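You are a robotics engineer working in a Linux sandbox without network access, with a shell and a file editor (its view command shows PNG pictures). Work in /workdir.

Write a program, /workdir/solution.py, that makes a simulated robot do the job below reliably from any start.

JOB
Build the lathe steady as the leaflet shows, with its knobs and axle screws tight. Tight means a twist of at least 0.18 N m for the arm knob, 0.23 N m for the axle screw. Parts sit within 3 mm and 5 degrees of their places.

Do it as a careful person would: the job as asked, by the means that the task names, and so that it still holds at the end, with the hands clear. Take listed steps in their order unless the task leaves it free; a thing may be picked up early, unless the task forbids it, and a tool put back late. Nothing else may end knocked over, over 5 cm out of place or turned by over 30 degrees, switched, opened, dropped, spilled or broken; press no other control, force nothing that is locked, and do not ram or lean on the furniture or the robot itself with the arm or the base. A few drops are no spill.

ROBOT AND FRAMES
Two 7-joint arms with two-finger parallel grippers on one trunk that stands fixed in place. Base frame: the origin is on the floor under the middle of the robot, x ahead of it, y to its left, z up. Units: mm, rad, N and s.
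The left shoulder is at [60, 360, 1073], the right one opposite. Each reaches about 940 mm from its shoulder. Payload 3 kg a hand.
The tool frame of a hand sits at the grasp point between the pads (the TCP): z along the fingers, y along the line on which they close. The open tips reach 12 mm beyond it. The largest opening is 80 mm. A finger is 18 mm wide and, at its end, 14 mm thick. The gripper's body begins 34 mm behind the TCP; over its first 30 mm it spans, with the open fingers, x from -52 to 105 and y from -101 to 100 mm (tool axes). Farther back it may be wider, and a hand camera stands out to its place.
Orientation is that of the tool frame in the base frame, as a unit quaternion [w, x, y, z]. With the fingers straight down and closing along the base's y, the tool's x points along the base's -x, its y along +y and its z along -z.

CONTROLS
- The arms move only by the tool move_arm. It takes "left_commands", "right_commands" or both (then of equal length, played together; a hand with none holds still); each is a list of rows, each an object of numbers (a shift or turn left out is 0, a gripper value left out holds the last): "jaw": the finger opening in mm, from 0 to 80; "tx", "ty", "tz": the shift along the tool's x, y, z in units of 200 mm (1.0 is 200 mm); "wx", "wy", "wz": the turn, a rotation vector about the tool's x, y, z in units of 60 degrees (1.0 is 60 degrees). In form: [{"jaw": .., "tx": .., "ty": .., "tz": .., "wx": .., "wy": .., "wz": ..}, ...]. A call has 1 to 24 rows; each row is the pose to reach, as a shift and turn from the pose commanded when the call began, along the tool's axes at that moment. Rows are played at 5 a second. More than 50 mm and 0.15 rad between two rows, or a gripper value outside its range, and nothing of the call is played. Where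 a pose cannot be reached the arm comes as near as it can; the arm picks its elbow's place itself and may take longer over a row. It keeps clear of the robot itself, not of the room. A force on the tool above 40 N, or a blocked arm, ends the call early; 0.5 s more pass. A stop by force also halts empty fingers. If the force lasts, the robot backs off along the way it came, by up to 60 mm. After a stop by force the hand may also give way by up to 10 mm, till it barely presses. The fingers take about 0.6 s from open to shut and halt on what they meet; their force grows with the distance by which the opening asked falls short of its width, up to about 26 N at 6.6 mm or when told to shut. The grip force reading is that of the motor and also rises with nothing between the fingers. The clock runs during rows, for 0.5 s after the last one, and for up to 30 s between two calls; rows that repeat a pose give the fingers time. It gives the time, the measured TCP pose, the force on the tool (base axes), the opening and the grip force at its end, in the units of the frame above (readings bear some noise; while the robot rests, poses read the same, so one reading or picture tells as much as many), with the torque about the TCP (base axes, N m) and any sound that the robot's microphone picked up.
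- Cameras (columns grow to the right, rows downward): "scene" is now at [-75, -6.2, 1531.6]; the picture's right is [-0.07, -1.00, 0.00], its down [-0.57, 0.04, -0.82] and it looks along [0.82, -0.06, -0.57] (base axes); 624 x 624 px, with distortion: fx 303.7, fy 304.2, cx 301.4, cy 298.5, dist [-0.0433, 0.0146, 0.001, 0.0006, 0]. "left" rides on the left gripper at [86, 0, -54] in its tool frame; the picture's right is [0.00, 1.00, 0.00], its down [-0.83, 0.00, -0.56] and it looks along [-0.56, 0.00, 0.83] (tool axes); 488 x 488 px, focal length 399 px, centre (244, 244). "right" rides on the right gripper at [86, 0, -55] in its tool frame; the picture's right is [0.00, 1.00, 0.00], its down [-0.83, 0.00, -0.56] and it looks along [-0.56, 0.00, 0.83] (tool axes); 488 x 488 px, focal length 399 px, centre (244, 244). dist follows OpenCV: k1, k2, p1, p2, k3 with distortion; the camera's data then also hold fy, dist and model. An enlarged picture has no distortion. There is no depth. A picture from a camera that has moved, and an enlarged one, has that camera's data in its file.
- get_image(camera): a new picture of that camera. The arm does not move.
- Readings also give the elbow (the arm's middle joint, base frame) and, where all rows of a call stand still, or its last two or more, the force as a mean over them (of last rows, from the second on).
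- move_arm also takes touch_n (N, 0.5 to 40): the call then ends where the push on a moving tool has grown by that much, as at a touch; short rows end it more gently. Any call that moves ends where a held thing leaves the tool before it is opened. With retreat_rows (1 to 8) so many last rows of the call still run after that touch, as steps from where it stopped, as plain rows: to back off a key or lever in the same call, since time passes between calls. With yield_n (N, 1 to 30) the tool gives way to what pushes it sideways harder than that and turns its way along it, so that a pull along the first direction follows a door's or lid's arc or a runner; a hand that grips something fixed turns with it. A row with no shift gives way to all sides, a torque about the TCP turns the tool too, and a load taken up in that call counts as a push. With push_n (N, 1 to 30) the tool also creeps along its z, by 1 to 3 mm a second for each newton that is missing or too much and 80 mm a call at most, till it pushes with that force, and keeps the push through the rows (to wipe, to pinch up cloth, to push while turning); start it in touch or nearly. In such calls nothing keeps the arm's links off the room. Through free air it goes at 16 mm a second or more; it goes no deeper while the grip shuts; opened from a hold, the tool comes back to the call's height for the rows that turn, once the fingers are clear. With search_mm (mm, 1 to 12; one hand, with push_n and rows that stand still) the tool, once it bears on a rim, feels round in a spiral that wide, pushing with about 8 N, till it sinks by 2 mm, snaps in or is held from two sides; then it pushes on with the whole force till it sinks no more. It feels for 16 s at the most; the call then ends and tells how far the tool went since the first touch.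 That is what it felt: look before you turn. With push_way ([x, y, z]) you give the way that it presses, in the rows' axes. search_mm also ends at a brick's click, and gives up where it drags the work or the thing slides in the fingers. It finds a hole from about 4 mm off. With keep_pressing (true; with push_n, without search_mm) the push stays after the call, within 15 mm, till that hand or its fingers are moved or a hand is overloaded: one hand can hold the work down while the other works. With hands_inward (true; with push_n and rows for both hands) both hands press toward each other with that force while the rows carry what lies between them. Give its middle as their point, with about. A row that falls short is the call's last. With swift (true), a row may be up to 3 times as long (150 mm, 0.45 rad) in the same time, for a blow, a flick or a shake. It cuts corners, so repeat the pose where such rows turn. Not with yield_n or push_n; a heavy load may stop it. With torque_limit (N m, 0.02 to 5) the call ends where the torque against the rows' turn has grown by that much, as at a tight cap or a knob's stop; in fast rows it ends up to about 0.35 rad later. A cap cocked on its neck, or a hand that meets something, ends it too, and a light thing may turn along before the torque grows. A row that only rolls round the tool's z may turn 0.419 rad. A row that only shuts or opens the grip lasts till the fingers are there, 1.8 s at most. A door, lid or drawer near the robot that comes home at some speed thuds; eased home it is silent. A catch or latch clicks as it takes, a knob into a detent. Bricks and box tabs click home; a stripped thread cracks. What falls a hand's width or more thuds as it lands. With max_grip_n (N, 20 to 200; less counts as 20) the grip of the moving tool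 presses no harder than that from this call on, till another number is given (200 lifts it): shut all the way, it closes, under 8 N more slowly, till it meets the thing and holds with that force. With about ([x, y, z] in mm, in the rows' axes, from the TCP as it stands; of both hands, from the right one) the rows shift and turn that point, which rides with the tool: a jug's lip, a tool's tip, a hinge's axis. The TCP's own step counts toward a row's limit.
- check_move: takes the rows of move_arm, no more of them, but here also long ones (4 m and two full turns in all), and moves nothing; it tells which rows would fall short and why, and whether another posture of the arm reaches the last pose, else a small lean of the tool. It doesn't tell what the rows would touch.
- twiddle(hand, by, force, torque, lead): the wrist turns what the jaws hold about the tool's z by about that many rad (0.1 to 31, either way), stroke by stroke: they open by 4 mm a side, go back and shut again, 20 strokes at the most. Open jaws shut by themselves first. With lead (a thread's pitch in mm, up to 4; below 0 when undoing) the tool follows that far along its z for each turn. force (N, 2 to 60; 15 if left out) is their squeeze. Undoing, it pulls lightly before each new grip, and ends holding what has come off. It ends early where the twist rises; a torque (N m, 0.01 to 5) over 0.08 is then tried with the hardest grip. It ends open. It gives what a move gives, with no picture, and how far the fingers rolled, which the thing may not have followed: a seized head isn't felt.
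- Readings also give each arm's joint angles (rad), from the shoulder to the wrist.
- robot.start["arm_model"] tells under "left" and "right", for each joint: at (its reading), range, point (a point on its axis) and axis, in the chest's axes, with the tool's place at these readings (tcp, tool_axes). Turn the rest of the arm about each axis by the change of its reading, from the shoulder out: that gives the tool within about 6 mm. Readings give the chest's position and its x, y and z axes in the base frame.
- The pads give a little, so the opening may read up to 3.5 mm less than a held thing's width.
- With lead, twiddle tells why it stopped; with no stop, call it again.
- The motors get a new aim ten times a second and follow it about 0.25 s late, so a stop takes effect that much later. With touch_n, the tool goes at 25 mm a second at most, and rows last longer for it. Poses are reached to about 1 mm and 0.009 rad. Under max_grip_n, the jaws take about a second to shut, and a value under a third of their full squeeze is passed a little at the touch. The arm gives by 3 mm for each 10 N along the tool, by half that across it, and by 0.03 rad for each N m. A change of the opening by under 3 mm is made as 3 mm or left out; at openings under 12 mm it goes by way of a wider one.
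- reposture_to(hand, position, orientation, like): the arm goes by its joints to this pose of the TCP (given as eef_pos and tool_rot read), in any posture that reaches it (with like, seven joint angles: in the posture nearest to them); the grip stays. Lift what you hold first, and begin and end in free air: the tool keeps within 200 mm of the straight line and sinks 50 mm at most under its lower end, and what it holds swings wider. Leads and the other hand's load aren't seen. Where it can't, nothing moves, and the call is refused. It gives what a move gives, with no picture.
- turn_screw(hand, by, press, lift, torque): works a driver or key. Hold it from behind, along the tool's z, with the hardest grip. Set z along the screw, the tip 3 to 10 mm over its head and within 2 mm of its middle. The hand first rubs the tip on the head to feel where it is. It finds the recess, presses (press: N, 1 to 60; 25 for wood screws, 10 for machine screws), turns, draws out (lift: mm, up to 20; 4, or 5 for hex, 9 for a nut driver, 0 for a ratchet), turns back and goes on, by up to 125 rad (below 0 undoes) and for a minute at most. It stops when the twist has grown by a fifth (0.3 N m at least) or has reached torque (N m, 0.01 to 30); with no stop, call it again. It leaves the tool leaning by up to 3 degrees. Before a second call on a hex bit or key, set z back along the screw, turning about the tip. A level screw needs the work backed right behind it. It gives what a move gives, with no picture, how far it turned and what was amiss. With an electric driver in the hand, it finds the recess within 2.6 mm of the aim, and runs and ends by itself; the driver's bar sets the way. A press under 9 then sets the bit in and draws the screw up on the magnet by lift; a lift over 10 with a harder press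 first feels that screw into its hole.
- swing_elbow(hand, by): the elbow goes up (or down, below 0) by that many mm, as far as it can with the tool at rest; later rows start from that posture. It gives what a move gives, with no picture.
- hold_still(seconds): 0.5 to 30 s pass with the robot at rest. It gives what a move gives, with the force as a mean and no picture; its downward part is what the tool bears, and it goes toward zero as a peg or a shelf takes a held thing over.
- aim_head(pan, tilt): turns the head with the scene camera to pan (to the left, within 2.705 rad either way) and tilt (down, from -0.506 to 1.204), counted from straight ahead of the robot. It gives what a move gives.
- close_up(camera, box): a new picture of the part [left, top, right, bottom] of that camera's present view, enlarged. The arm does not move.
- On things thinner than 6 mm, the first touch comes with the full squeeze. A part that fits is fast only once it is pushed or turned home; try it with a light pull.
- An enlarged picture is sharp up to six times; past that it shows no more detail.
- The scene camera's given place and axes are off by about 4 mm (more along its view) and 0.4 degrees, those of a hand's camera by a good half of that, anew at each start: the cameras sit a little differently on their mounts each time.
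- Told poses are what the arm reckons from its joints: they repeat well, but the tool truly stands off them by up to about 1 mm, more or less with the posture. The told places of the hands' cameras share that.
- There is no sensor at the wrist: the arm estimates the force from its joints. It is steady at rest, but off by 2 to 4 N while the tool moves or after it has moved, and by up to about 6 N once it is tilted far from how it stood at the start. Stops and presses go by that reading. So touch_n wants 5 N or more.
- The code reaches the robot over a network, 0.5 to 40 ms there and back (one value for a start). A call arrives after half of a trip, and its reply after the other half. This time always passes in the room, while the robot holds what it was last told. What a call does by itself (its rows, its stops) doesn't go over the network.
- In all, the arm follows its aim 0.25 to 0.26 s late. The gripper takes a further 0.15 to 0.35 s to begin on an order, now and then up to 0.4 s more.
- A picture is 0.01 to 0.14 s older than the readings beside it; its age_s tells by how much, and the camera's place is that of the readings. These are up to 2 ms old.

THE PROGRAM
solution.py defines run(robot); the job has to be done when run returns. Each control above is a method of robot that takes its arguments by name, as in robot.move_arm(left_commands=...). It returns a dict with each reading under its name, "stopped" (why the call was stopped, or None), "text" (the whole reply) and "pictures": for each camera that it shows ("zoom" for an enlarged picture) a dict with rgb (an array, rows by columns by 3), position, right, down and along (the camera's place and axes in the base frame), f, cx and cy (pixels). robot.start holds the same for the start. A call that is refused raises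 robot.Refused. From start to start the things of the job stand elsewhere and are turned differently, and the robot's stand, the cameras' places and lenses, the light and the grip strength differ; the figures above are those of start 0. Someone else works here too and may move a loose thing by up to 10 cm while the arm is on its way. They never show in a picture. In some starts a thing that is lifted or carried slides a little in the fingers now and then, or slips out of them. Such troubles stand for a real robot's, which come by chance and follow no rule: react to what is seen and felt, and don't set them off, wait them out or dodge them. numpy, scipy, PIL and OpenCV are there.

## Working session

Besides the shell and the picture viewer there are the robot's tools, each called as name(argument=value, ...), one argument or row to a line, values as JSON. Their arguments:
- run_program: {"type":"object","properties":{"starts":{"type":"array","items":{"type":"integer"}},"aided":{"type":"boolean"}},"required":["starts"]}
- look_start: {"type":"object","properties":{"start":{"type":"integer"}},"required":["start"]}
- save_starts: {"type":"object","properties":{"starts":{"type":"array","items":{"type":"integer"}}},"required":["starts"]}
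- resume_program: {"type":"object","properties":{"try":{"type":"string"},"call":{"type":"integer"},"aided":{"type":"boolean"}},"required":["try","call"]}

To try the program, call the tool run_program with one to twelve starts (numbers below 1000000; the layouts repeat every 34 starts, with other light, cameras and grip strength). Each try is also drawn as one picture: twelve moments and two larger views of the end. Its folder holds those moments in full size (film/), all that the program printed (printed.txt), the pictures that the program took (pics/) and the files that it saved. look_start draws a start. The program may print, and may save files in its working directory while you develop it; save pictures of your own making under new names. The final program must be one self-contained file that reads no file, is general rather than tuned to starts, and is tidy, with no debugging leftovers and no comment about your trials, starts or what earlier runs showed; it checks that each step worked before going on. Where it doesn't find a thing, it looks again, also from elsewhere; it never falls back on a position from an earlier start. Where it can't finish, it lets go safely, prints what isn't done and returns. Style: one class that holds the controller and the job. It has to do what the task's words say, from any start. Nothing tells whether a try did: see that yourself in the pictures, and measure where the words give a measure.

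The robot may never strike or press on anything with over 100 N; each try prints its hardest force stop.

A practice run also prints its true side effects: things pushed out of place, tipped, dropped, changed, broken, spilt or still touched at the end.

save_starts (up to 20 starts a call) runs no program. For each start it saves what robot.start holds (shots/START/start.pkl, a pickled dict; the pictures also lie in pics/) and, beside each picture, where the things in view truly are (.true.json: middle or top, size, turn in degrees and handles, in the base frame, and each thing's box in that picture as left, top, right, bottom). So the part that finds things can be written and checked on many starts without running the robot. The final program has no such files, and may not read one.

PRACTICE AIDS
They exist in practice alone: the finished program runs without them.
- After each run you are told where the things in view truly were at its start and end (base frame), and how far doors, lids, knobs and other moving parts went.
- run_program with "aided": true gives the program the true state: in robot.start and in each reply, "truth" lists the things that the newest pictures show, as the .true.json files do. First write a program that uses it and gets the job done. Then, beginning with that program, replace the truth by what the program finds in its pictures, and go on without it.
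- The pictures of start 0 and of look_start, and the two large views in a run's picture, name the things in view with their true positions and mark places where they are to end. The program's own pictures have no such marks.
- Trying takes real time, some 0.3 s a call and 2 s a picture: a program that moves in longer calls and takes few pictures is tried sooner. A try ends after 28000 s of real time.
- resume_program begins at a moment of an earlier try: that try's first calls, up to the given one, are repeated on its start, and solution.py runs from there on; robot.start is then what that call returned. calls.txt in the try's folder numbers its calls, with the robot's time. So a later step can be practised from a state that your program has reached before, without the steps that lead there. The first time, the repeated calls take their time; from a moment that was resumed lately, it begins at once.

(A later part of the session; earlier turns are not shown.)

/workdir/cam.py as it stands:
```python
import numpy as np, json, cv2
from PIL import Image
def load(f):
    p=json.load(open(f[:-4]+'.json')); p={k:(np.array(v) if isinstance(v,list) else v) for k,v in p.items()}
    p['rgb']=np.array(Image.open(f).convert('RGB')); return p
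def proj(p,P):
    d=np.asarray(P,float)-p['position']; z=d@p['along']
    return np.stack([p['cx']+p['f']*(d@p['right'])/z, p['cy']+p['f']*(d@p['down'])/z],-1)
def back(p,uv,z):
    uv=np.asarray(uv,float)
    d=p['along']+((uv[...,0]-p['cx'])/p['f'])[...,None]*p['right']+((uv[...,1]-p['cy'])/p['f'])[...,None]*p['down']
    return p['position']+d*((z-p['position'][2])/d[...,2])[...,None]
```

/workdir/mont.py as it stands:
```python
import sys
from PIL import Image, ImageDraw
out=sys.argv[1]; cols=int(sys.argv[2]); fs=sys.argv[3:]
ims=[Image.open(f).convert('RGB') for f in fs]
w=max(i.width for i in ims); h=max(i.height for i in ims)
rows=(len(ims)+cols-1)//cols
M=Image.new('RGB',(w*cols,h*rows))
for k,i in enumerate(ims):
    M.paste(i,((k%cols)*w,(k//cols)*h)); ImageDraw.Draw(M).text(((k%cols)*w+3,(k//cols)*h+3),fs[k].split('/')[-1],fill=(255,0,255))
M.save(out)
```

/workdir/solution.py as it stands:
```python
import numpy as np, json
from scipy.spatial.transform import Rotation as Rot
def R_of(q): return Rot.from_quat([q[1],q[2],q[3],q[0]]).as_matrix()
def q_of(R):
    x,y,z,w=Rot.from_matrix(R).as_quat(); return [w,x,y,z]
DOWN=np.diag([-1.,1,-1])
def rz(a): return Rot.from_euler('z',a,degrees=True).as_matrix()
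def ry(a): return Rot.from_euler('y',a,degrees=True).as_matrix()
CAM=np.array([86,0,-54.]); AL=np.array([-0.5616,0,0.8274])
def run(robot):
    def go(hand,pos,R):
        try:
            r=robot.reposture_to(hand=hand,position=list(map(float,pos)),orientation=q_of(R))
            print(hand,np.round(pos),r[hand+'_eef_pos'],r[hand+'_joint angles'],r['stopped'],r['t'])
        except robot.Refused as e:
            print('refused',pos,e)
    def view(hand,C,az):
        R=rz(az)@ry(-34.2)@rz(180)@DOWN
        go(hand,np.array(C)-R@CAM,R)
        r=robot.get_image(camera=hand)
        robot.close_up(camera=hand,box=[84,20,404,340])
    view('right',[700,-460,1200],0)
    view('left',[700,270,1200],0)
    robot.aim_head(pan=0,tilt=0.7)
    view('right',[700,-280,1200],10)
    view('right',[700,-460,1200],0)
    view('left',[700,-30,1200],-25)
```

run_program(
  starts=[0],
  aided=true,
)

```text
start 0: the program ran to its end; ended at 16 s after 16 calls; force stops 0; side effects: none; picture: runs/007_start0/film.png
truly, at the start (base frame, mm): steady ring middle [755.0, -50.0, 772.0], turned -90.0 degrees; steady foot middle [804.0, 264.0, 764.0], turned 89.0 degrees; slotted arm middle [629.0, 373.0, 752.0], turned 88.0 degrees; clamp washer middle [592.0, 214.0, 750.0], turned 93.0 degrees; brass axle middle [751.0, -444.0, 764.0], turned -178.0 degrees; steady wheel middle [608.0, -292.0, 758.0], turned 27.0 degrees; slotted arm middle [695.0, 275.0, 755.0], turned -90.0 degrees; clamp washer middle [900.0, 260.0, 753.0], turned -52.0 degrees; brass axle middle [831.0, -323.0, 764.0], turned 82.0 degrees; steady wheel middle [719.0, -496.0, 749.0], turned 165.0 degrees; slotted arm middle [755.0, 275.0, 755.0], turned -90.0 degrees; clamp washer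 middle [811.0, 132.0, 753.0], turned -50.0 degrees; brass axle middle [826.0, -280.0, 764.0], turned -69.0 degrees; steady wheel middle [736.0, -310.0, 758.0], turned -134.0 degrees; arm knob middle [882.0, 332.0, 760.0], turned -11.0 degrees; axle screw middle [790.0, -481.0, 746.0], turned 155.0 degrees
truly, at the end (base frame, mm): steady ring middle [755.0, -50.0, 772.0], turned -90.0 degrees; steady foot middle [804.0, 264.0, 764.0], turned 89.0 degrees; slotted arm middle [629.0, 373.0, 752.0], turned 88.0 degrees; clamp washer middle [592.0, 214.0, 750.0], turned 93.0 degrees; brass axle middle [751.0, -444.0, 764.0], turned -178.0 degrees; steady wheel middle [608.0, -292.0, 758.0], turned 27.0 degrees; slotted arm middle [695.0, 275.0, 755.0], turned -90.0 degrees; clamp washer middle [900.0, 260.0, 753.0], turned -52.0 degrees; brass axle middle [831.0, -323.0, 764.0], turned 82.0 degrees; steady wheel middle [719.0, -496.0, 749.0], turned 165.0 degrees; slotted arm middle [755.0, 275.0, 755.0], turned -90.0 degrees; clamp washer middle [811.0, 132.0, 753.0], turned -50.0 degrees; brass axle middle [826.0, -280.0, 764.0], turned -69.0 degrees; steady wheel middle [736.0, -310.0, 758.0], turned -134.0 degrees; arm knob middle [882.0, 332.0, 760.0], turned -11.0 degrees; axle screw middle [790.0, -481.0, 746.0], turned 155.0 degrees
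right [ 659. -460. 1107.] [659.1, -459.1, 1107.4] [1.166, -0.258, -1.326, 2.264, -0.347, 0.37, -3.082] None 5.1
left [ 659.  270. 1107.] [659.6, 269.7, 1107.4] [0.4, -0.068, -0.255, 2.271, -0.281, 0.356, -2.766] None 10.1
right [ 660. -287. 1107.] [660.1, -286.6, 1106.4] [1.199, -0.15, -1.079, 2.281, -0.258, 0.349, -3.012] None 12.2
right [ 659. -460. 1107.] [659.0, -460.8, 1107.2] [1.162, -0.26, -1.328, 2.265, -0.33, 0.361, -3.103] None 13.5
left [ 663.  -13. 1107.] [663.0, -11.8, 1107.3] [0.553, 0.223, 0.0, 1.902, -0.159, 0.429, -2.897] None 15.6
```

```bash
cd /workdir/runs/007_start0/pics; ls *.png | tr '\n' ' '; python3 /workdir/mont.py /workdir/pics/m.png 2 005_left.png 015_left.png 009_right.png 002_right.png
```

```text
000_left.png 000_right.png 000_scene.png 003_right.png 004_zoom.png 007_left.png 008_zoom.png 011_right.png 012_zoom.png 014_right.png 015_zoom.png 018_left.png 019_zoom.png Traceback (most recent call last):
  File "/workdir/mont.py", line 4, in <module>
    ims=[Image.open(f).convert('RGB') for f in fs]
         ~~~~~~~~~~^^^
    fp = builtins.open(filename, "rb")
FileNotFoundError: [Errno 2] No such file or directory: '005_left.png'
```

View /workdir/pics/m.png

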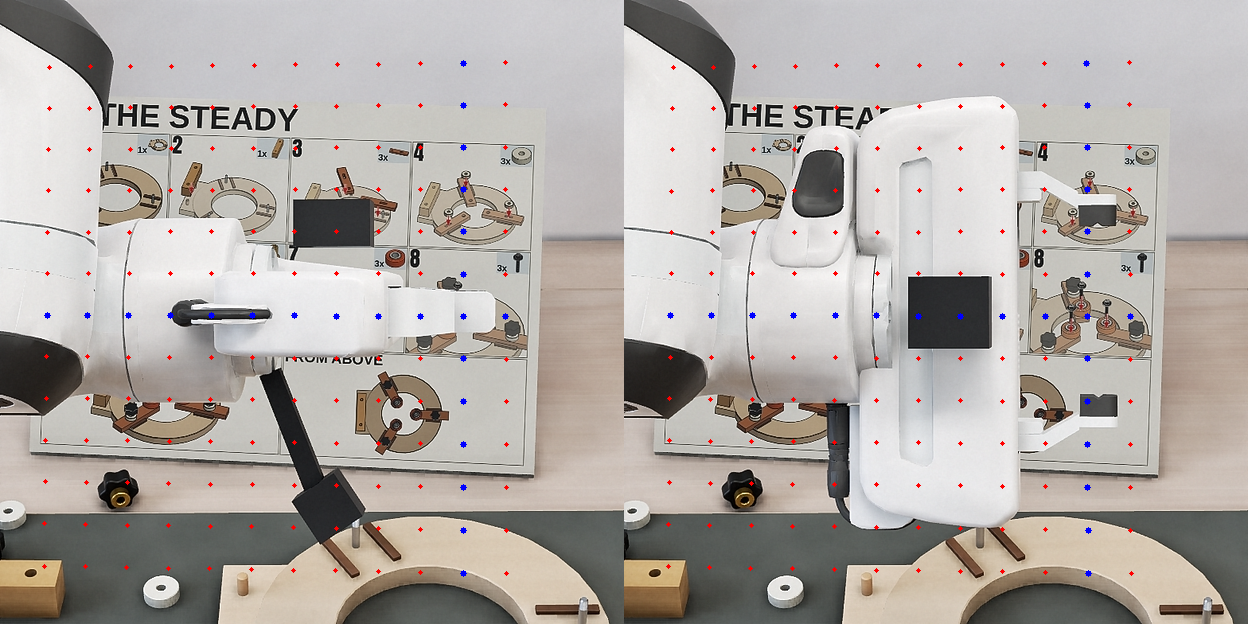

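```bash
cd /workdir/runs/007_start0/pics; python3 /workdir/mont.py /workdir/pics/m.png 2 007_left.png 018_left.png 011_right.png 019_zoom.png; cat ../calls.txt | tr '\n' ';'
```

```text
1 5.1 s reposture_to;2 5.1 s get_image;3 5.1 s close_up;4 10.1 s reposture_to;5 10.1 s get_image;6 10.1 s close_up;7 11.2 s aim_head;8 12.2 s reposture_to;9 12.3 s get_image;10 12.3 s close_up;11 13.5 s reposture_to;12 13.5 s get_image;13 13.5 s close_up;14 15.6 s reposture_to;15 15.6 s get_image;16 15.6 s close_up;
```

View /workdir/pics/m.png

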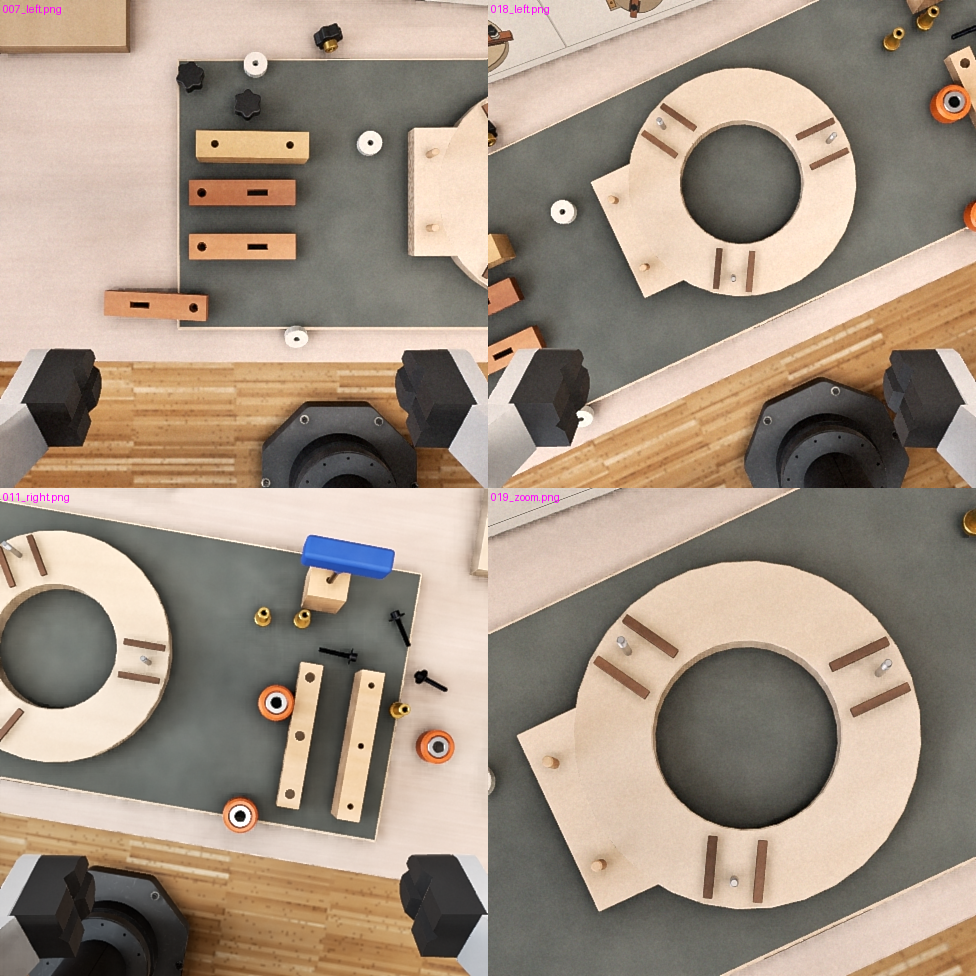

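```bash
cd /workdir; python3 - <<'E'
s=open('solution.py').read()
s=s[:s.index("        robot.close_up")]+'''        return r
    view('right',[720,-440,1220],0)
    robot.close_up(camera='right',box=[84,40,404,360])
    view('left',[720,250,1220],0)
    robot.close_up(camera='left',box=[84,40,404,360])
    view('right',[720,-130,1220],10)
'''
open('solution.py','w').write(s)
E
```

```text
(no output)
```

run_program(
  starts=[1,2,3,4,5,6,7,8,9,10],
  aided=true,
)

```text
start 1: the program ran to its end; ended at 11 s after 8 calls; force stops 0; side effects: none; picture: runs/008_start1/film.png
truly, at the start (base frame, mm): steady ring middle [755.0, -50.0, 772.0], turned -90.0 degrees; steady foot middle [710.0, 378.0, 755.0], turned 11.0 degrees; slotted arm middle [635.0, 275.0, 755.0], turned -90.0 degrees; clamp washer middle [759.0, 165.0, 753.0], turned 8.0 degrees; brass axle middle [666.0, -480.0, 755.0], turned -147.0 degrees; steady wheel middle [635.0, -272.0, 758.0], turned -90.0 degrees; slotted arm middle [695.0, 275.0, 755.0], turned -90.0 degrees; clamp washer middle [842.0, 168.0, 753.0], turned 168.0 degrees; brass axle middle [747.0, -384.0, 764.0], turned 92.0 degrees; steady wheel middle [750.0, -501.0, 749.0], turned -83.0 degrees; slotted arm middle [755.0, 275.0, 755.0], turned -90.0 degrees; clamp washer middle [602.0, 87.0, 753.0], turned 57.0 degrees; brass axle middle [678.0, -304.0, 757.0], turned 0.0 degrees; steady wheel middle [919.0, -468.0, 749.0], turned 79.0 degrees; arm knob middle [872.0, 277.0, 760.0], turned -20.0 degrees; axle screw middle [798.0, -371.0, 755.0], turned -63.0 degrees
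truly, at the end (base frame, mm): steady ring middle [755.0, -50.0, 772.0], turned -90.0 degrees; steady foot middle [710.0, 378.0, 755.0], turned 11.0 degrees; slotted arm middle [635.0, 275.0, 755.0], turned -90.0 degrees; clamp washer middle [759.0, 165.0, 753.0], turned 8.0 degrees; brass axle middle [666.0, -480.0, 755.0], turned -147.0 degrees; steady wheel middle [635.0, -272.0, 758.0], turned -90.0 degrees; slotted arm middle [695.0, 275.0, 755.0], turned -90.0 degrees; clamp washer middle [842.0, 168.0, 753.0], turned 168.0 degrees; brass axle middle [747.0, -384.0, 764.0], turned 92.0 degrees; steady wheel middle [750.0, -501.0, 749.0], turned -83.0 degrees; slotted arm middle [755.0, 275.0, 755.0], turned -90.0 degrees; clamp washer middle [602.0, 87.0, 753.0], turned 57.0 degrees; brass axle middle [678.0, -304.0, 757.0], turned 0.0 degrees; steady wheel middle [919.0, -468.0, 749.0], turned 79.0 degrees; arm knob middle [872.0, 277.0, 760.0], turned -20.0 degrees; axle screw middle [798.0, -371.0, 755.0], turned -63.0 degrees
right [ 679. -440. 1127.] [679.6, -440.1, 1126.6] [1.604, -1.234, -1.293, 2.075, -1.497, 1.15, -2.475] None 4.1
left [ 679.  250. 1127.] [679.3, 250.4, 1126.6] [0.22, -0.024, -0.042, 2.169, -0.244, 0.417, -2.77] None 9.2
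right [ 680. -137. 1127.] [679.9, -136.7, 1126.6] [2.173, -0.986, -1.417, 1.955, -1.456, 1.105, -2.173] None 10.9

start 2: the program ran to its end; ended at 11 s after 8 calls; force stops 0; side effects: none; picture: runs/008_start2/film.png
truly, at the start (base frame, mm): steady ring middle [755.0, -50.0, 772.0], turned -90.0 degrees; steady foot middle [821.0, 335.0, 764.0], turned 110.0 degrees; slotted arm middle [633.0, 260.0, 755.0], turned -84.0 degrees; clamp washer middle [708.0, 155.0, 753.0], turned -73.0 degrees; brass axle middle [607.0, -479.0, 755.0], turned 169.0 degrees; steady wheel middle [614.0, -279.0, 758.0], turned -40.0 degrees; slotted arm middle [666.0, 378.0, 746.0], turned -171.0 degrees; clamp washer middle [789.0, 118.0, 753.0], turned 170.0 degrees; brass axle middle [818.0, -340.0, 764.0], turned -8.0 degrees; steady wheel middle [788.0, -463.0, 754.0], turned -162.0 degrees; slotted arm middle [755.0, 275.0, 755.0], turned -90.0 degrees; clamp washer middle [907.0, 283.0, 753.0], turned -116.0 degrees; brass axle middle [688.0, -439.0, 764.0], turned -110.0 degrees; steady wheel middle [811.0, -275.0, 758.0], turned -75.0 degrees; arm knob middle [808.0, 174.0, 760.0], turned 146.0 degrees; axle screw middle [640.0, -384.0, 755.0], turned -70.0 degrees
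truly, at the end (base frame, mm): steady ring middle [755.0, -50.0, 772.0], turned -90.0 degrees; steady foot middle [821.0, 335.0, 764.0], turned 110.0 degrees; slotted arm middle [633.0, 260.0, 755.0], turned -84.0 degrees; clamp washer middle [708.0, 155.0, 753.0], turned -73.0 degrees; brass axle middle [607.0, -479.0, 755.0], turned 169.0 degrees; steady wheel middle [614.0, -279.0, 758.0], turned -40.0 degrees; slotted arm middle [666.0, 378.0, 746.0], turned -171.0 degrees; clamp washer middle [789.0, 118.0, 753.0], turned 170.0 degrees; brass axle middle [818.0, -340.0, 764.0], turned -8.0 degrees; steady wheel middle [788.0, -463.0, 754.0], turned -162.0 degrees; slotted arm middle [755.0, 275.0, 755.0], turned -90.0 degrees; clamp washer middle [907.0, 283.0, 753.0], turned -116.0 degrees; brass axle middle [688.0, -439.0, 764.0], turned -110.0 degrees; steady wheel middle [811.0, -275.0, 758.0], turned -75.0 degrees; arm knob middle [808.0, 174.0, 760.0], turned 146.0 degrees; axle screw middle [640.0, -384.0, 755.0], turned -70.0 degrees
right [ 679. -440. 1127.] [679.8, -439.5, 1127.0] [1.604, -1.223, -1.295, 2.073, -1.489, 1.145, -2.477] None 4.1
left [ 679.  250. 1127.] [678.7, 250.5, 1127.1] [0.281, -0.026, -0.105, 2.169, -0.241, 0.421, -2.772] None 9.4
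right [ 680. -137. 1127.] [680.1, -136.7, 1127.5] [2.171, -0.976, -1.421, 1.955, -1.452, 1.096, -2.171] None 11.0

start 3: the program ran to its end; ended at 11 s after 8 calls; force stops 0; side effects: none; picture: runs/008_start3/film.png
truly, at the start (base frame, mm): steady ring middle [755.0, -50.0, 772.0], turned -90.0 degrees; steady foot middle [815.0, 275.0, 764.0], turned -90.0 degrees; slotted arm middle [613.0, 333.0, 755.0], turned 103.0 degrees; clamp washer middle [606.0, 152.0, 753.0], turned -148.0 degrees; brass axle middle [803.0, -320.0, 764.0], turned -52.0 degrees; steady wheel middle [591.0, -293.0, 755.0], turned 111.0 degrees; slotted arm middle [695.0, 275.0, 755.0], turned -90.0 degrees; clamp washer middle [732.0, 125.0, 753.0], turned -53.0 degrees; brass axle middle [673.0, -479.0, 748.0], turned 0.0 degrees; steady wheel middle [705.0, -272.0, 758.0], turned -90.0 degrees; slotted arm middle [755.0, 275.0, 755.0], turned -90.0 degrees; clamp washer middle [881.0, 117.0, 753.0], turned 55.0 degrees; brass axle middle [824.0, -372.0, 764.0], turned 75.0 degrees; steady wheel middle [819.0, -498.0, 749.0], turned -30.0 degrees; arm knob middle [862.0, 313.0, 760.0], turned 35.0 degrees; axle screw middle [613.0, -504.0, 746.0], turned -142.0 degrees
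truly, at the end (base frame, mm): steady ring middle [755.0, -50.0, 772.0], turned -90.0 degrees; steady foot middle [815.0, 275.0, 764.0], turned -90.0 degrees; slotted arm middle [613.0, 333.0, 755.0], turned 103.0 degrees; clamp washer middle [606.0, 152.0, 753.0], turned -148.0 degrees; brass axle middle [803.0, -320.0, 764.0], turned -52.0 degrees; steady wheel middle [591.0, -293.0, 755.0], turned 111.0 degrees; slotted arm middle [695.0, 275.0, 755.0], turned -90.0 degrees; clamp washer middle [732.0, 125.0, 753.0], turned -53.0 degrees; brass axle middle [673.0, -479.0, 748.0], turned 0.0 degrees; steady wheel middle [705.0, -272.0, 758.0], turned -90.0 degrees; slotted arm middle [755.0, 275.0, 755.0], turned -90.0 degrees; clamp washer middle [881.0, 117.0, 753.0], turned 55.0 degrees; brass axle middle [824.0, -372.0, 764.0], turned 75.0 degrees; steady wheel middle [819.0, -498.0, 749.0], turned -30.0 degrees; arm knob middle [862.0, 313.0, 760.0], turned 35.0 degrees; axle screw middle [613.0, -504.0, 746.0], turned -142.0 degrees
right [ 679. -440. 1127.] [679.3, -439.9, 1127.1] [1.602, -1.227, -1.295, 2.075, -1.491, 1.143, -2.482] None 3.9
left [ 679.  250. 1127.] [679.7, 249.8, 1126.6] [0.307, -0.023, -0.129, 2.166, -0.255, 0.422, -2.759] None 9.1
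right [ 680. -137. 1127.] [679.5, -136.8, 1127.4] [2.169, -0.983, -1.417, 1.957, -1.452, 1.1, -2.175] None 10.9

start 4: the program ran to its end; ended at 12 s after 8 calls; force stops 0; side effects: none; picture: runs/008_start4/film.png
truly, at the start (base frame, mm): steady ring middle [755.0, -150.0, 772.0], turned -90.0 degrees; steady foot middle [815.0, 175.0, 764.0], turned -90.0 degrees; slotted arm middle [724.0, 296.0, 746.0], turned -158.0 degrees; clamp washer middle [592.0, -27.0, 750.0], turned -86.0 degrees; brass axle middle [611.0, -573.0, 755.0], turned -61.0 degrees; steady wheel middle [649.0, -473.0, 758.0], turned -163.0 degrees; slotted arm middle [646.0, 104.0, 755.0], turned 84.0 degrees; clamp washer middle [590.0, 40.0, 749.0], turned 178.0 degrees; brass axle middle [682.0, -573.0, 748.0], turned -163.0 degrees; steady wheel middle [723.0, -383.0, 758.0], turned -81.0 degrees; slotted arm middle [746.0, 145.0, 755.0], turned 86.0 degrees; clamp washer middle [771.0, 29.0, 753.0], turned -157.0 degrees; brass axle middle [717.0, -584.0, 755.0], turned -79.0 degrees; steady wheel middle [817.0, -420.0, 758.0], turned 0.0 degrees; arm knob middle [846.0, 286.0, 751.0], turned -4.0 degrees; axle screw middle [767.0, -568.0, 746.0], turned -75.0 degrees
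truly, at the end (base frame, mm): steady ring middle [755.0, -150.0, 772.0], turned -90.0 degrees; steady foot middle [815.0, 175.0, 764.0], turned -90.0 degrees; slotted arm middle [724.0, 296.0, 746.0], turned -158.0 degrees; clamp washer middle [592.0, -27.0, 750.0], turned -86.0 degrees; brass axle middle [611.0, -573.0, 755.0], turned -61.0 degrees; steady wheel middle [649.0, -473.0, 758.0], turned -163.0 degrees; slotted arm middle [646.0, 104.0, 755.0], turned 84.0 degrees; clamp washer middle [590.0, 40.0, 749.0], turned 178.0 degrees; brass axle middle [682.0, -573.0, 748.0], turned -163.0 degrees; steady wheel middle [723.0, -383.0, 758.0], turned -81.0 degrees; slotted arm middle [746.0, 145.0, 755.0], turned 86.0 degrees; clamp washer middle [771.0, 29.0, 753.0], turned -157.0 degrees; brass axle middle [717.0, -584.0, 755.0], turned -79.0 degrees; steady wheel middle [817.0, -420.0, 758.0], turned 0.0 degrees; arm knob middle [846.0, 286.0, 751.0], turned -4.0 degrees; arm knob middle [869.0, 175.0, 760.0], turned 20.0 degrees
right [ 679. -440. 1127.] [679.7, -439.6, 1127.3] [1.606, -1.227, -1.293, 2.075, -1.494, 1.15, -2.473] None 4.0
left [ 679.  250. 1127.] [679.2, 249.9, 1127.0] [0.209, -0.024, -0.031, 2.164, -0.241, 0.426, -2.773] None 9.2
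right [ 680. -137. 1127.] [679.7, -138.1, 1127.1] [2.166, -0.986, -1.415, 1.96, -1.459, 1.096, -2.173] None 11.7

start 5: the program ran to its end; ended at 10 s after 8 calls; force stops 0; side effects: none; picture: runs/008_start5/film.png
truly, at the start (base frame, mm): steady ring middle [762.0, -55.0, 772.0], turned -90.0 degrees; steady foot middle [822.0, 270.0, 764.0], turned -90.0 degrees; slotted arm middle [651.0, 229.0, 755.0], turned -97.0 degrees; clamp washer middle [712.0, 113.0, 753.0], turned 44.0 degrees; brass axle middle [745.0, -314.0, 764.0], turned 27.0 degrees; steady wheel middle [641.0, -277.0, 758.0], turned -90.0 degrees; slotted arm middle [702.0, 270.0, 755.0], turned -90.0 degrees; clamp washer middle [594.0, 104.0, 744.0], turned 13.0 degrees; brass axle middle [608.0, -465.0, 755.0], turned 117.0 degrees; steady wheel middle [599.0, -410.0, 755.0], turned -109.0 degrees; slotted arm middle [689.0, 390.0, 746.0], turned 180.0 degrees; clamp washer middle [789.0, 134.0, 753.0], turned -53.0 degrees; brass axle middle [831.0, -397.0, 764.0], turned 134.0 degrees; steady wheel middle [786.0, -462.0, 756.0], turned 21.0 degrees; arm knob middle [775.0, 240.0, 760.0], turned 167.0 degrees; axle screw middle [837.0, -270.0, 755.0], turned 15.0 degrees
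truly, at the end (base frame, mm): steady ring middle [762.0, -55.0, 772.0], turned -90.0 degrees; steady foot middle [822.0, 270.0, 764.0], turned -90.0 degrees; slotted arm middle [651.0, 229.0, 755.0], turned -97.0 degrees; clamp washer middle [712.0, 113.0, 753.0], turned 44.0 degrees; brass axle middle [745.0, -314.0, 764.0], turned 27.0 degrees; steady wheel middle [641.0, -277.0, 758.0], turned -90.0 degrees; slotted arm middle [702.0, 270.0, 755.0], turned -90.0 degrees; clamp washer middle [594.0, 104.0, 744.0], turned 13.0 degrees; brass axle middle [608.0, -465.0, 755.0], turned 117.0 degrees; steady wheel middle [599.0, -410.0, 755.0], turned -109.0 degrees; slotted arm middle [689.0, 390.0, 746.0], turned 180.0 degrees; clamp washer middle [789.0, 134.0, 753.0], turned -53.0 degrees; brass axle middle [831.0, -397.0, 764.0], turned 134.0 degrees; steady wheel middle [786.0, -462.0, 756.0], turned 21.0 degrees; arm knob middle [775.0, 240.0, 760.0], turned 167.0 degrees; axle screw middle [837.0, -270.0, 755.0], turned 15.0 degrees
right [ 679. -440. 1127.] [679.7, -440.0, 1126.7] [1.604, -1.229, -1.293, 2.075, -1.494, 1.147, -2.482] None 4.1
left [ 679.  250. 1127.] [679.5, 250.0, 1126.7] [0.12, -0.024, 0.056, 2.168, -0.25, 0.421, -2.763] None 7.8
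right [ 680. -137. 1127.] [680.1, -136.5, 1127.2] [2.169, -0.965, -1.426, 1.955, -1.443, 1.089, -2.176] None 9.6

start 6: the program ran to its end; ended at 11 s after 8 calls; force stops 0; side effects: none; picture: runs/008_start6/film.png
truly, at the start (base frame, mm): steady ring middle [755.0, -50.0, 772.0], turned -90.0 degrees; steady foot middle [808.0, 296.0, 764.0], turned 96.0 degrees; slotted arm middle [635.0, 275.0, 755.0], turned -90.0 degrees; clamp washer middle [768.0, 163.0, 753.0], turned -155.0 degrees; brass axle middle [609.0, -314.0, 764.0], turned 1.0 degrees; steady wheel middle [635.0, -272.0, 758.0], turned -90.0 degrees; slotted arm middle [646.0, 397.0, 746.0], turned 178.0 degrees; clamp washer middle [703.0, 120.0, 753.0], turned -113.0 degrees; brass axle middle [635.0, -479.0, 748.0], turned -179.0 degrees; steady wheel middle [714.0, -292.0, 758.0], turned -118.0 degrees; slotted arm middle [691.0, 258.0, 755.0], turned 94.0 degrees; clamp washer middle [827.0, 123.0, 753.0], turned 133.0 degrees; brass axle middle [803.0, -358.0, 764.0], turned 99.0 degrees; steady wheel middle [852.0, -443.0, 758.0], turned 21.0 degrees; arm knob middle [751.0, 282.0, 760.0], turned -94.0 degrees; axle screw middle [584.0, -381.0, 746.0], turned 178.0 degrees
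truly, at the end (base frame, mm): steady ring middle [755.0, -50.0, 772.0], turned -90.0 degrees; steady foot middle [808.0, 296.0, 764.0], turned 96.0 degrees; slotted arm middle [635.0, 275.0, 755.0], turned -90.0 degrees; clamp washer middle [768.0, 163.0, 753.0], turned -155.0 degrees; brass axle middle [609.0, -314.0, 764.0], turned 1.0 degrees; steady wheel middle [635.0, -272.0, 758.0], turned -90.0 degrees; slotted arm middle [646.0, 397.0, 746.0], turned 178.0 degrees; clamp washer middle [703.0, 120.0, 753.0], turned -113.0 degrees; brass axle middle [635.0, -479.0, 748.0], turned -179.0 degrees; steady wheel middle [714.0, -292.0, 758.0], turned -118.0 degrees; slotted arm middle [691.0, 258.0, 755.0], turned 94.0 degrees; clamp washer middle [827.0, 123.0, 753.0], turned 133.0 degrees; brass axle middle [803.0, -358.0, 764.0], turned 99.0 degrees; steady wheel middle [852.0, -443.0, 758.0], turned 21.0 degrees; arm knob middle [751.0, 282.0, 760.0], turned -94.0 degrees; axle screw middle [584.0, -381.0, 746.0], turned 178.0 degrees
right [ 679. -440. 1127.] [679.4, -440.0, 1126.9] [1.6, -1.225, -1.295, 2.075, -1.489, 1.141, -2.477] None 4.1
left [ 679.  250. 1127.] [679.5, 249.9, 1126.5] [0.326, -0.023, -0.148, 2.166, -0.255, 0.424, -2.759] None 9.4
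right [ 680. -137. 1127.] [679.8, -136.7, 1126.7] [2.173, -0.977, -1.421, 1.955, -1.454, 1.1, -2.175] None 11.0

start 7: the program ran to its end; ended at 12 s after 8 calls; force stops 0; side effects: none; picture: runs/008_start7/film.png
truly, at the start (base frame, mm): steady ring middle [755.0, -50.0, 772.0], turned -90.0 degrees; steady foot middle [815.0, 275.0, 764.0], turned -90.0 degrees; slotted arm middle [621.0, 195.0, 755.0], turned -117.0 degrees; clamp washer middle [694.0, 117.0, 753.0], turned 86.0 degrees; brass axle middle [593.0, -491.0, 755.0], turned -64.0 degrees; steady wheel middle [602.0, -387.0, 758.0], turned 3.0 degrees; slotted arm middle [652.0, 334.0, 755.0], turned 41.0 degrees; clamp washer middle [905.0, 338.0, 753.0], turned -60.0 degrees; brass axle middle [601.0, -313.0, 764.0], turned -170.0 degrees; steady wheel middle [743.0, -497.0, 749.0], turned 15.0 degrees; slotted arm middle [798.0, 394.0, 746.0], turned -178.0 degrees; clamp washer middle [592.0, 107.0, 750.0], turned -35.0 degrees; brass axle middle [740.0, -363.0, 764.0], turned -46.0 degrees; steady wheel middle [811.0, -317.0, 758.0], turned -147.0 degrees; arm knob middle [748.0, 340.0, 760.0], turned 100.0 degrees; axle screw middle [817.0, -466.0, 746.0], turned -62.0 degrees
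truly, at the end (base frame, mm): steady ring middle [755.0, -50.0, 772.0], turned -90.0 degrees; steady foot middle [815.0, 275.0, 764.0], turned -90.0 degrees; slotted arm middle [621.0, 195.0, 755.0], turned -117.0 degrees; clamp washer middle [694.0, 117.0, 753.0], turned 86.0 degrees; brass axle middle [593.0, -491.0, 755.0], turned -64.0 degrees; steady wheel middle [602.0, -387.0, 758.0], turned 3.0 degrees; slotted arm middle [652.0, 334.0, 755.0], turned 41.0 degrees; clamp washer middle [905.0, 338.0, 753.0], turned -60.0 degrees; brass axle middle [601.0, -313.0, 764.0], turned -170.0 degrees; steady wheel middle [743.0, -497.0, 749.0], turned 15.0 degrees; slotted arm middle [798.0, 394.0, 746.0], turned -178.0 degrees; clamp washer middle [592.0, 107.0, 750.0], turned -35.0 degrees; brass axle middle [740.0, -363.0, 764.0], turned -46.0 degrees; steady wheel middle [811.0, -317.0, 758.0], turned -147.0 degrees; arm knob middle [748.0, 340.0, 760.0], turned 100.0 degrees; arm knob middle [757.0, 263.0, 760.0], turned -107.0 degrees
right [ 679. -440. 1127.] [679.1, -439.4, 1126.8] [1.604, -1.236, -1.292, 2.077, -1.499, 1.15, -2.477] None 4.1
left [ 679.  250. 1127.] [679.3, 250.3, 1127.5] [0.26, -0.026, -0.084, 2.168, -0.257, 0.421, -2.758] None 9.5
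right [ 680. -137. 1127.] [679.4, -138.4, 1127.3] [2.166, -0.991, -1.412, 1.96, -1.461, 1.103, -2.173] None 12.0

start 8: the program ran to its end; ended at 10 s after 8 calls; force stops 0; side effects: none; picture: runs/008_start8/film.png
truly, at the start (base frame, mm): steady ring middle [755.0, -50.0, 772.0], turned -90.0 degrees; steady foot middle [800.0, 391.0, 755.0], turned 7.0 degrees; slotted arm middle [643.0, 343.0, 755.0], turned 81.0 degrees; clamp washer middle [591.0, -52.0, 750.0], turned -108.0 degrees; brass axle middle [807.0, -419.0, 764.0], turned -2.0 degrees; steady wheel middle [681.0, -302.0, 758.0], turned 103.0 degrees; slotted arm middle [659.0, 232.0, 755.0], turned -163.0 degrees; clamp washer middle [668.0, 167.0, 753.0], turned 79.0 degrees; brass axle middle [596.0, -325.0, 753.0], turned 92.0 degrees; steady wheel middle [816.0, -359.0, 758.0], turned -166.0 degrees; slotted arm middle [755.0, 275.0, 755.0], turned -90.0 degrees; clamp washer middle [871.0, 139.0, 753.0], turned -143.0 degrees; brass axle middle [607.0, -418.0, 764.0], turned -49.0 degrees; steady wheel middle [775.0, -272.0, 758.0], turned -90.0 degrees; arm knob middle [841.0, 237.0, 760.0], turned 34.0 degrees; axle screw middle [683.0, -450.0, 751.0], turned -53.0 degrees
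truly, at the end (base frame, mm): steady ring middle [755.0, -50.0, 772.0], turned -90.0 degrees; steady foot middle [800.0, 391.0, 755.0], turned 7.0 degrees; slotted arm middle [643.0, 343.0, 755.0], turned 81.0 degrees; clamp washer middle [591.0, -52.0, 750.0], turned -108.0 degrees; steady wheel middle [681.0, -302.0, 758.0], turned 103.0 degrees; slotted arm middle [659.0, 232.0, 755.0], turned -163.0 degrees; clamp washer middle [668.0, 167.0, 753.0], turned 79.0 degrees; brass axle middle [596.0, -325.0, 753.0], turned 92.0 degrees; steady wheel middle [816.0, -359.0, 758.0], turned -166.0 degrees; slotted arm middle [755.0, 275.0, 755.0], turned -90.0 degrees; clamp washer middle [871.0, 139.0, 753.0], turned -143.0 degrees; brass axle middle [607.0, -418.0, 764.0], turned -49.0 degrees; steady wheel middle [775.0, -272.0, 758.0], turned -90.0 degrees; arm knob middle [841.0, 237.0, 760.0], turned 34.0 degrees; axle screw middle [683.0, -450.0, 751.0], turned -53.0 degrees; arm knob middle [815.0, 287.0, 760.0], turned -90.0 degrees
right [ 679. -440. 1127.] [679.3, -440.2, 1127.7] [-1.749, 0.442, 1.679, 2.15, -0.71, 0.513, -2.806] None 3.4
left [ 679.  250. 1127.] [679.0, 249.9, 1126.8] [0.124, -0.024, 0.054, 2.166, -0.243, 0.426, -2.772] None 7.2
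right [ 680. -137. 1127.] [680.3, -137.3, 1126.6] [-0.757, 0.148, 1.129, 2.046, -0.49, 0.482, -2.613] None 9.6

start 9: the program ran to its end; ended at 11 s after 8 calls; force stops 0; side effects: none; picture: runs/008_start9/film.png
truly, at the start (base frame, mm): steady ring middle [755.0, -50.0, 772.0], turned -90.0 degrees; steady foot middle [815.0, 275.0, 764.0], turned -90.0 degrees; slotted arm middle [610.0, 288.0, 755.0], turned 90.0 degrees; clamp washer middle [829.0, 152.0, 753.0], turned 1.0 degrees; brass axle middle [812.0, -349.0, 764.0], turned 40.0 degrees; steady wheel middle [650.0, -286.0, 758.0], turned -34.0 degrees; slotted arm middle [695.0, 275.0, 755.0], turned -90.0 degrees; clamp washer middle [639.0, 124.0, 753.0], turned 78.0 degrees; brass axle middle [663.0, -483.0, 755.0], turned -147.0 degrees; steady wheel middle [749.0, -269.0, 758.0], turned 163.0 degrees; slotted arm middle [754.0, 315.0, 755.0], turned -73.0 degrees; clamp washer middle [755.0, 165.0, 753.0], turned -90.0 degrees; brass axle middle [763.0, -374.0, 764.0], turned -86.0 degrees; steady wheel middle [825.0, -440.0, 758.0], turned 35.0 degrees; arm knob middle [868.0, 332.0, 760.0], turned 3.0 degrees; axle screw middle [688.0, -439.0, 755.0], turned -19.0 degrees
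truly, at the end (base frame, mm): steady ring middle [755.0, -50.0, 772.0], turned -90.0 degrees; steady foot middle [815.0, 275.0, 764.0], turned -90.0 degrees; slotted arm middle [610.0, 288.0, 755.0], turned 90.0 degrees; clamp washer middle [829.0, 152.0, 753.0], turned 1.0 degrees; brass axle middle [812.0, -349.0, 764.0], turned 40.0 degrees; steady wheel middle [650.0, -286.0, 758.0], turned -34.0 degrees; slotted arm middle [695.0, 275.0, 755.0], turned -90.0 degrees; clamp washer middle [639.0, 124.0, 753.0], turned 78.0 degrees; brass axle middle [663.0, -483.0, 755.0], turned -147.0 degrees; steady wheel middle [749.0, -269.0, 758.0], turned 163.0 degrees; slotted arm middle [754.0, 315.0, 755.0], turned -73.0 degrees; clamp washer middle [755.0, 165.0, 753.0], turned -90.0 degrees; brass axle middle [763.0, -374.0, 764.0], turned -86.0 degrees; steady wheel middle [825.0, -440.0, 758.0], turned 35.0 degrees; arm knob middle [868.0, 332.0, 760.0], turned 3.0 degrees; axle screw middle [688.0, -439.0, 755.0], turned -19.0 degrees
right [ 679. -440. 1127.] [679.3, -439.6, 1127.1] [1.26, -0.202, -1.374, 2.187, -0.267, 0.41, -3.1] None 5.0
left [ 679.  250. 1127.] [679.3, 250.1, 1126.8] [0.131, -0.024, 0.047, 2.169, -0.255, 0.415, -2.761] None 10.0
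right [ 680. -137. 1127.] [679.4, -135.9, 1126.1] [1.318, 0.108, -0.981, 2.068, -0.042, 0.426, -2.916] None 11.5

start 10: the program ran to its end; ended at 12 s after 8 calls; force stops 0; side effects: none; picture: runs/008_start10/film.png
truly, at the start (base frame, mm): steady ring middle [755.0, -50.0, 772.0], turned -90.0 degrees; steady foot middle [815.0, 275.0, 764.0], turned -90.0 degrees; slotted arm middle [626.0, 255.0, 755.0], turned -107.0 degrees; clamp washer middle [606.0, 64.0, 753.0], turned -98.0 degrees; brass axle middle [747.0, -496.0, 755.0], turned 18.0 degrees; steady wheel middle [593.0, -271.0, 755.0], turned -95.0 degrees; slotted arm middle [695.0, 275.0, 755.0], turned -90.0 degrees; clamp washer middle [636.0, 118.0, 753.0], turned 139.0 degrees; brass axle middle [776.0, -478.0, 748.0], turned -177.0 degrees; steady wheel middle [827.0, -460.0, 755.0], turned 72.0 degrees; slotted arm middle [774.0, 336.0, 755.0], turned 89.0 degrees; clamp washer middle [914.0, 173.0, 751.0], turned 77.0 degrees; brass axle middle [664.0, -312.0, 764.0], turned 179.0 degrees; steady wheel middle [703.0, -444.0, 758.0], turned -19.0 degrees; arm knob middle [873.0, 341.0, 760.0], turned -99.0 degrees; axle screw middle [634.0, -466.0, 750.0], turned -115.0 degrees
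truly, at the end (base frame, mm): steady ring middle [755.0, -50.0, 772.0], turned -90.0 degrees; steady foot middle [815.0, 275.0, 764.0], turned -90.0 degrees; slotted arm middle [626.0, 255.0, 755.0], turned -107.0 degrees; clamp washer middle [606.0, 64.0, 753.0], turned -98.0 degrees; steady wheel middle [593.0, -271.0, 755.0], turned -95.0 degrees; slotted arm middle [695.0, 275.0, 755.0], turned -90.0 degrees; clamp washer middle [636.0, 118.0, 753.0], turned 139.0 degrees; steady wheel middle [827.0, -460.0, 755.0], turned 72.0 degrees; slotted arm middle [774.0, 336.0, 755.0], turned 89.0 degrees; clamp washer middle [914.0, 173.0, 751.0], turned 77.0 degrees; brass axle middle [664.0, -312.0, 764.0], turned 179.0 degrees; steady wheel middle [703.0, -444.0, 758.0], turned -19.0 degrees; arm knob middle [873.0, 341.0, 760.0], turned -99.0 degrees; arm knob middle [603.0, 382.0, 751.0], turned 145.0 degrees; axle screw middle [658.0, -267.0, 755.0], turned -146.0 degrees; arm knob middle [783.0, 121.0, 760.0], turned 88.0 degrees
right [ 679. -440. 1127.] [679.4, -440.4, 1126.6] [1.264, -0.208, -1.379, 2.187, -0.269, 0.408, -3.098] None 4.8
left [ 679.  250. 1127.] [679.7, 250.6, 1127.2] [0.37, -0.024, -0.192, 2.166, -0.257, 0.424, -2.763] None 10.1
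right [ 680. -137. 1127.] [679.7, -135.6, 1126.1] [1.333, 0.112, -0.997, 2.068, -0.042, 0.424, -2.916] None 11.8
```

```bash
cd /workdir; ls runs/008_start1/pics/*.png | tr '\n' ' '; python3 - <<'E'
from cam import *
import glob
def ortho(p,x0,x1,y0,y1,z,s=1.0):
    X,Y=np.meshgrid(np.arange(x1,x0,-s),np.arange(y1,y0,-s),indexing='ij')
    uv=proj(p,np.stack([X,Y,np.full_like(X,z)],-1)).astype(np.float32)
    return cv2.remap(p['rgb'],uv[...,0]-.5,uv[...,1]-.5,cv2.INTER_LINEAR)
ims=[]
for s in range(1,11):
    a=load(glob.glob(f'runs/008_start{s}/pics/00[1-9]_left.png')[0]); b=load(sorted(glob.glob(f'runs/008_start{s}/pics/00[1-9]_right.png'))[0])
    im=np.hstack([ortho(a,540,1000,40,460,755,1.15),ortho(b,540,1000,-620,-230,755,1.15)])
    cv2.putText(im,str(s),(5,25),0,1,(255,0,255),2); ims.append(im)
Image.fromarray(np.vstack([np.hstack(ims[i:i+2]) for i in (0,2,4)])).save('pics/m.png')
Image.fromarray(np.vstack([np.hstack(ims[i:i+2]) for i in (6,8)])).save('pics/m2.png')
E
```

```text
runs/008_start1/pics/000_left.png runs/008_start1/pics/000_right.png runs/008_start1/pics/000_scene.png runs/008_start1/pics/002_right.png runs/008_start1/pics/003_zoom.png runs/008_start1/pics/006_left.png runs/008_start1/pics/007_zoom.png runs/008_start1/pics/009_right.png 
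```

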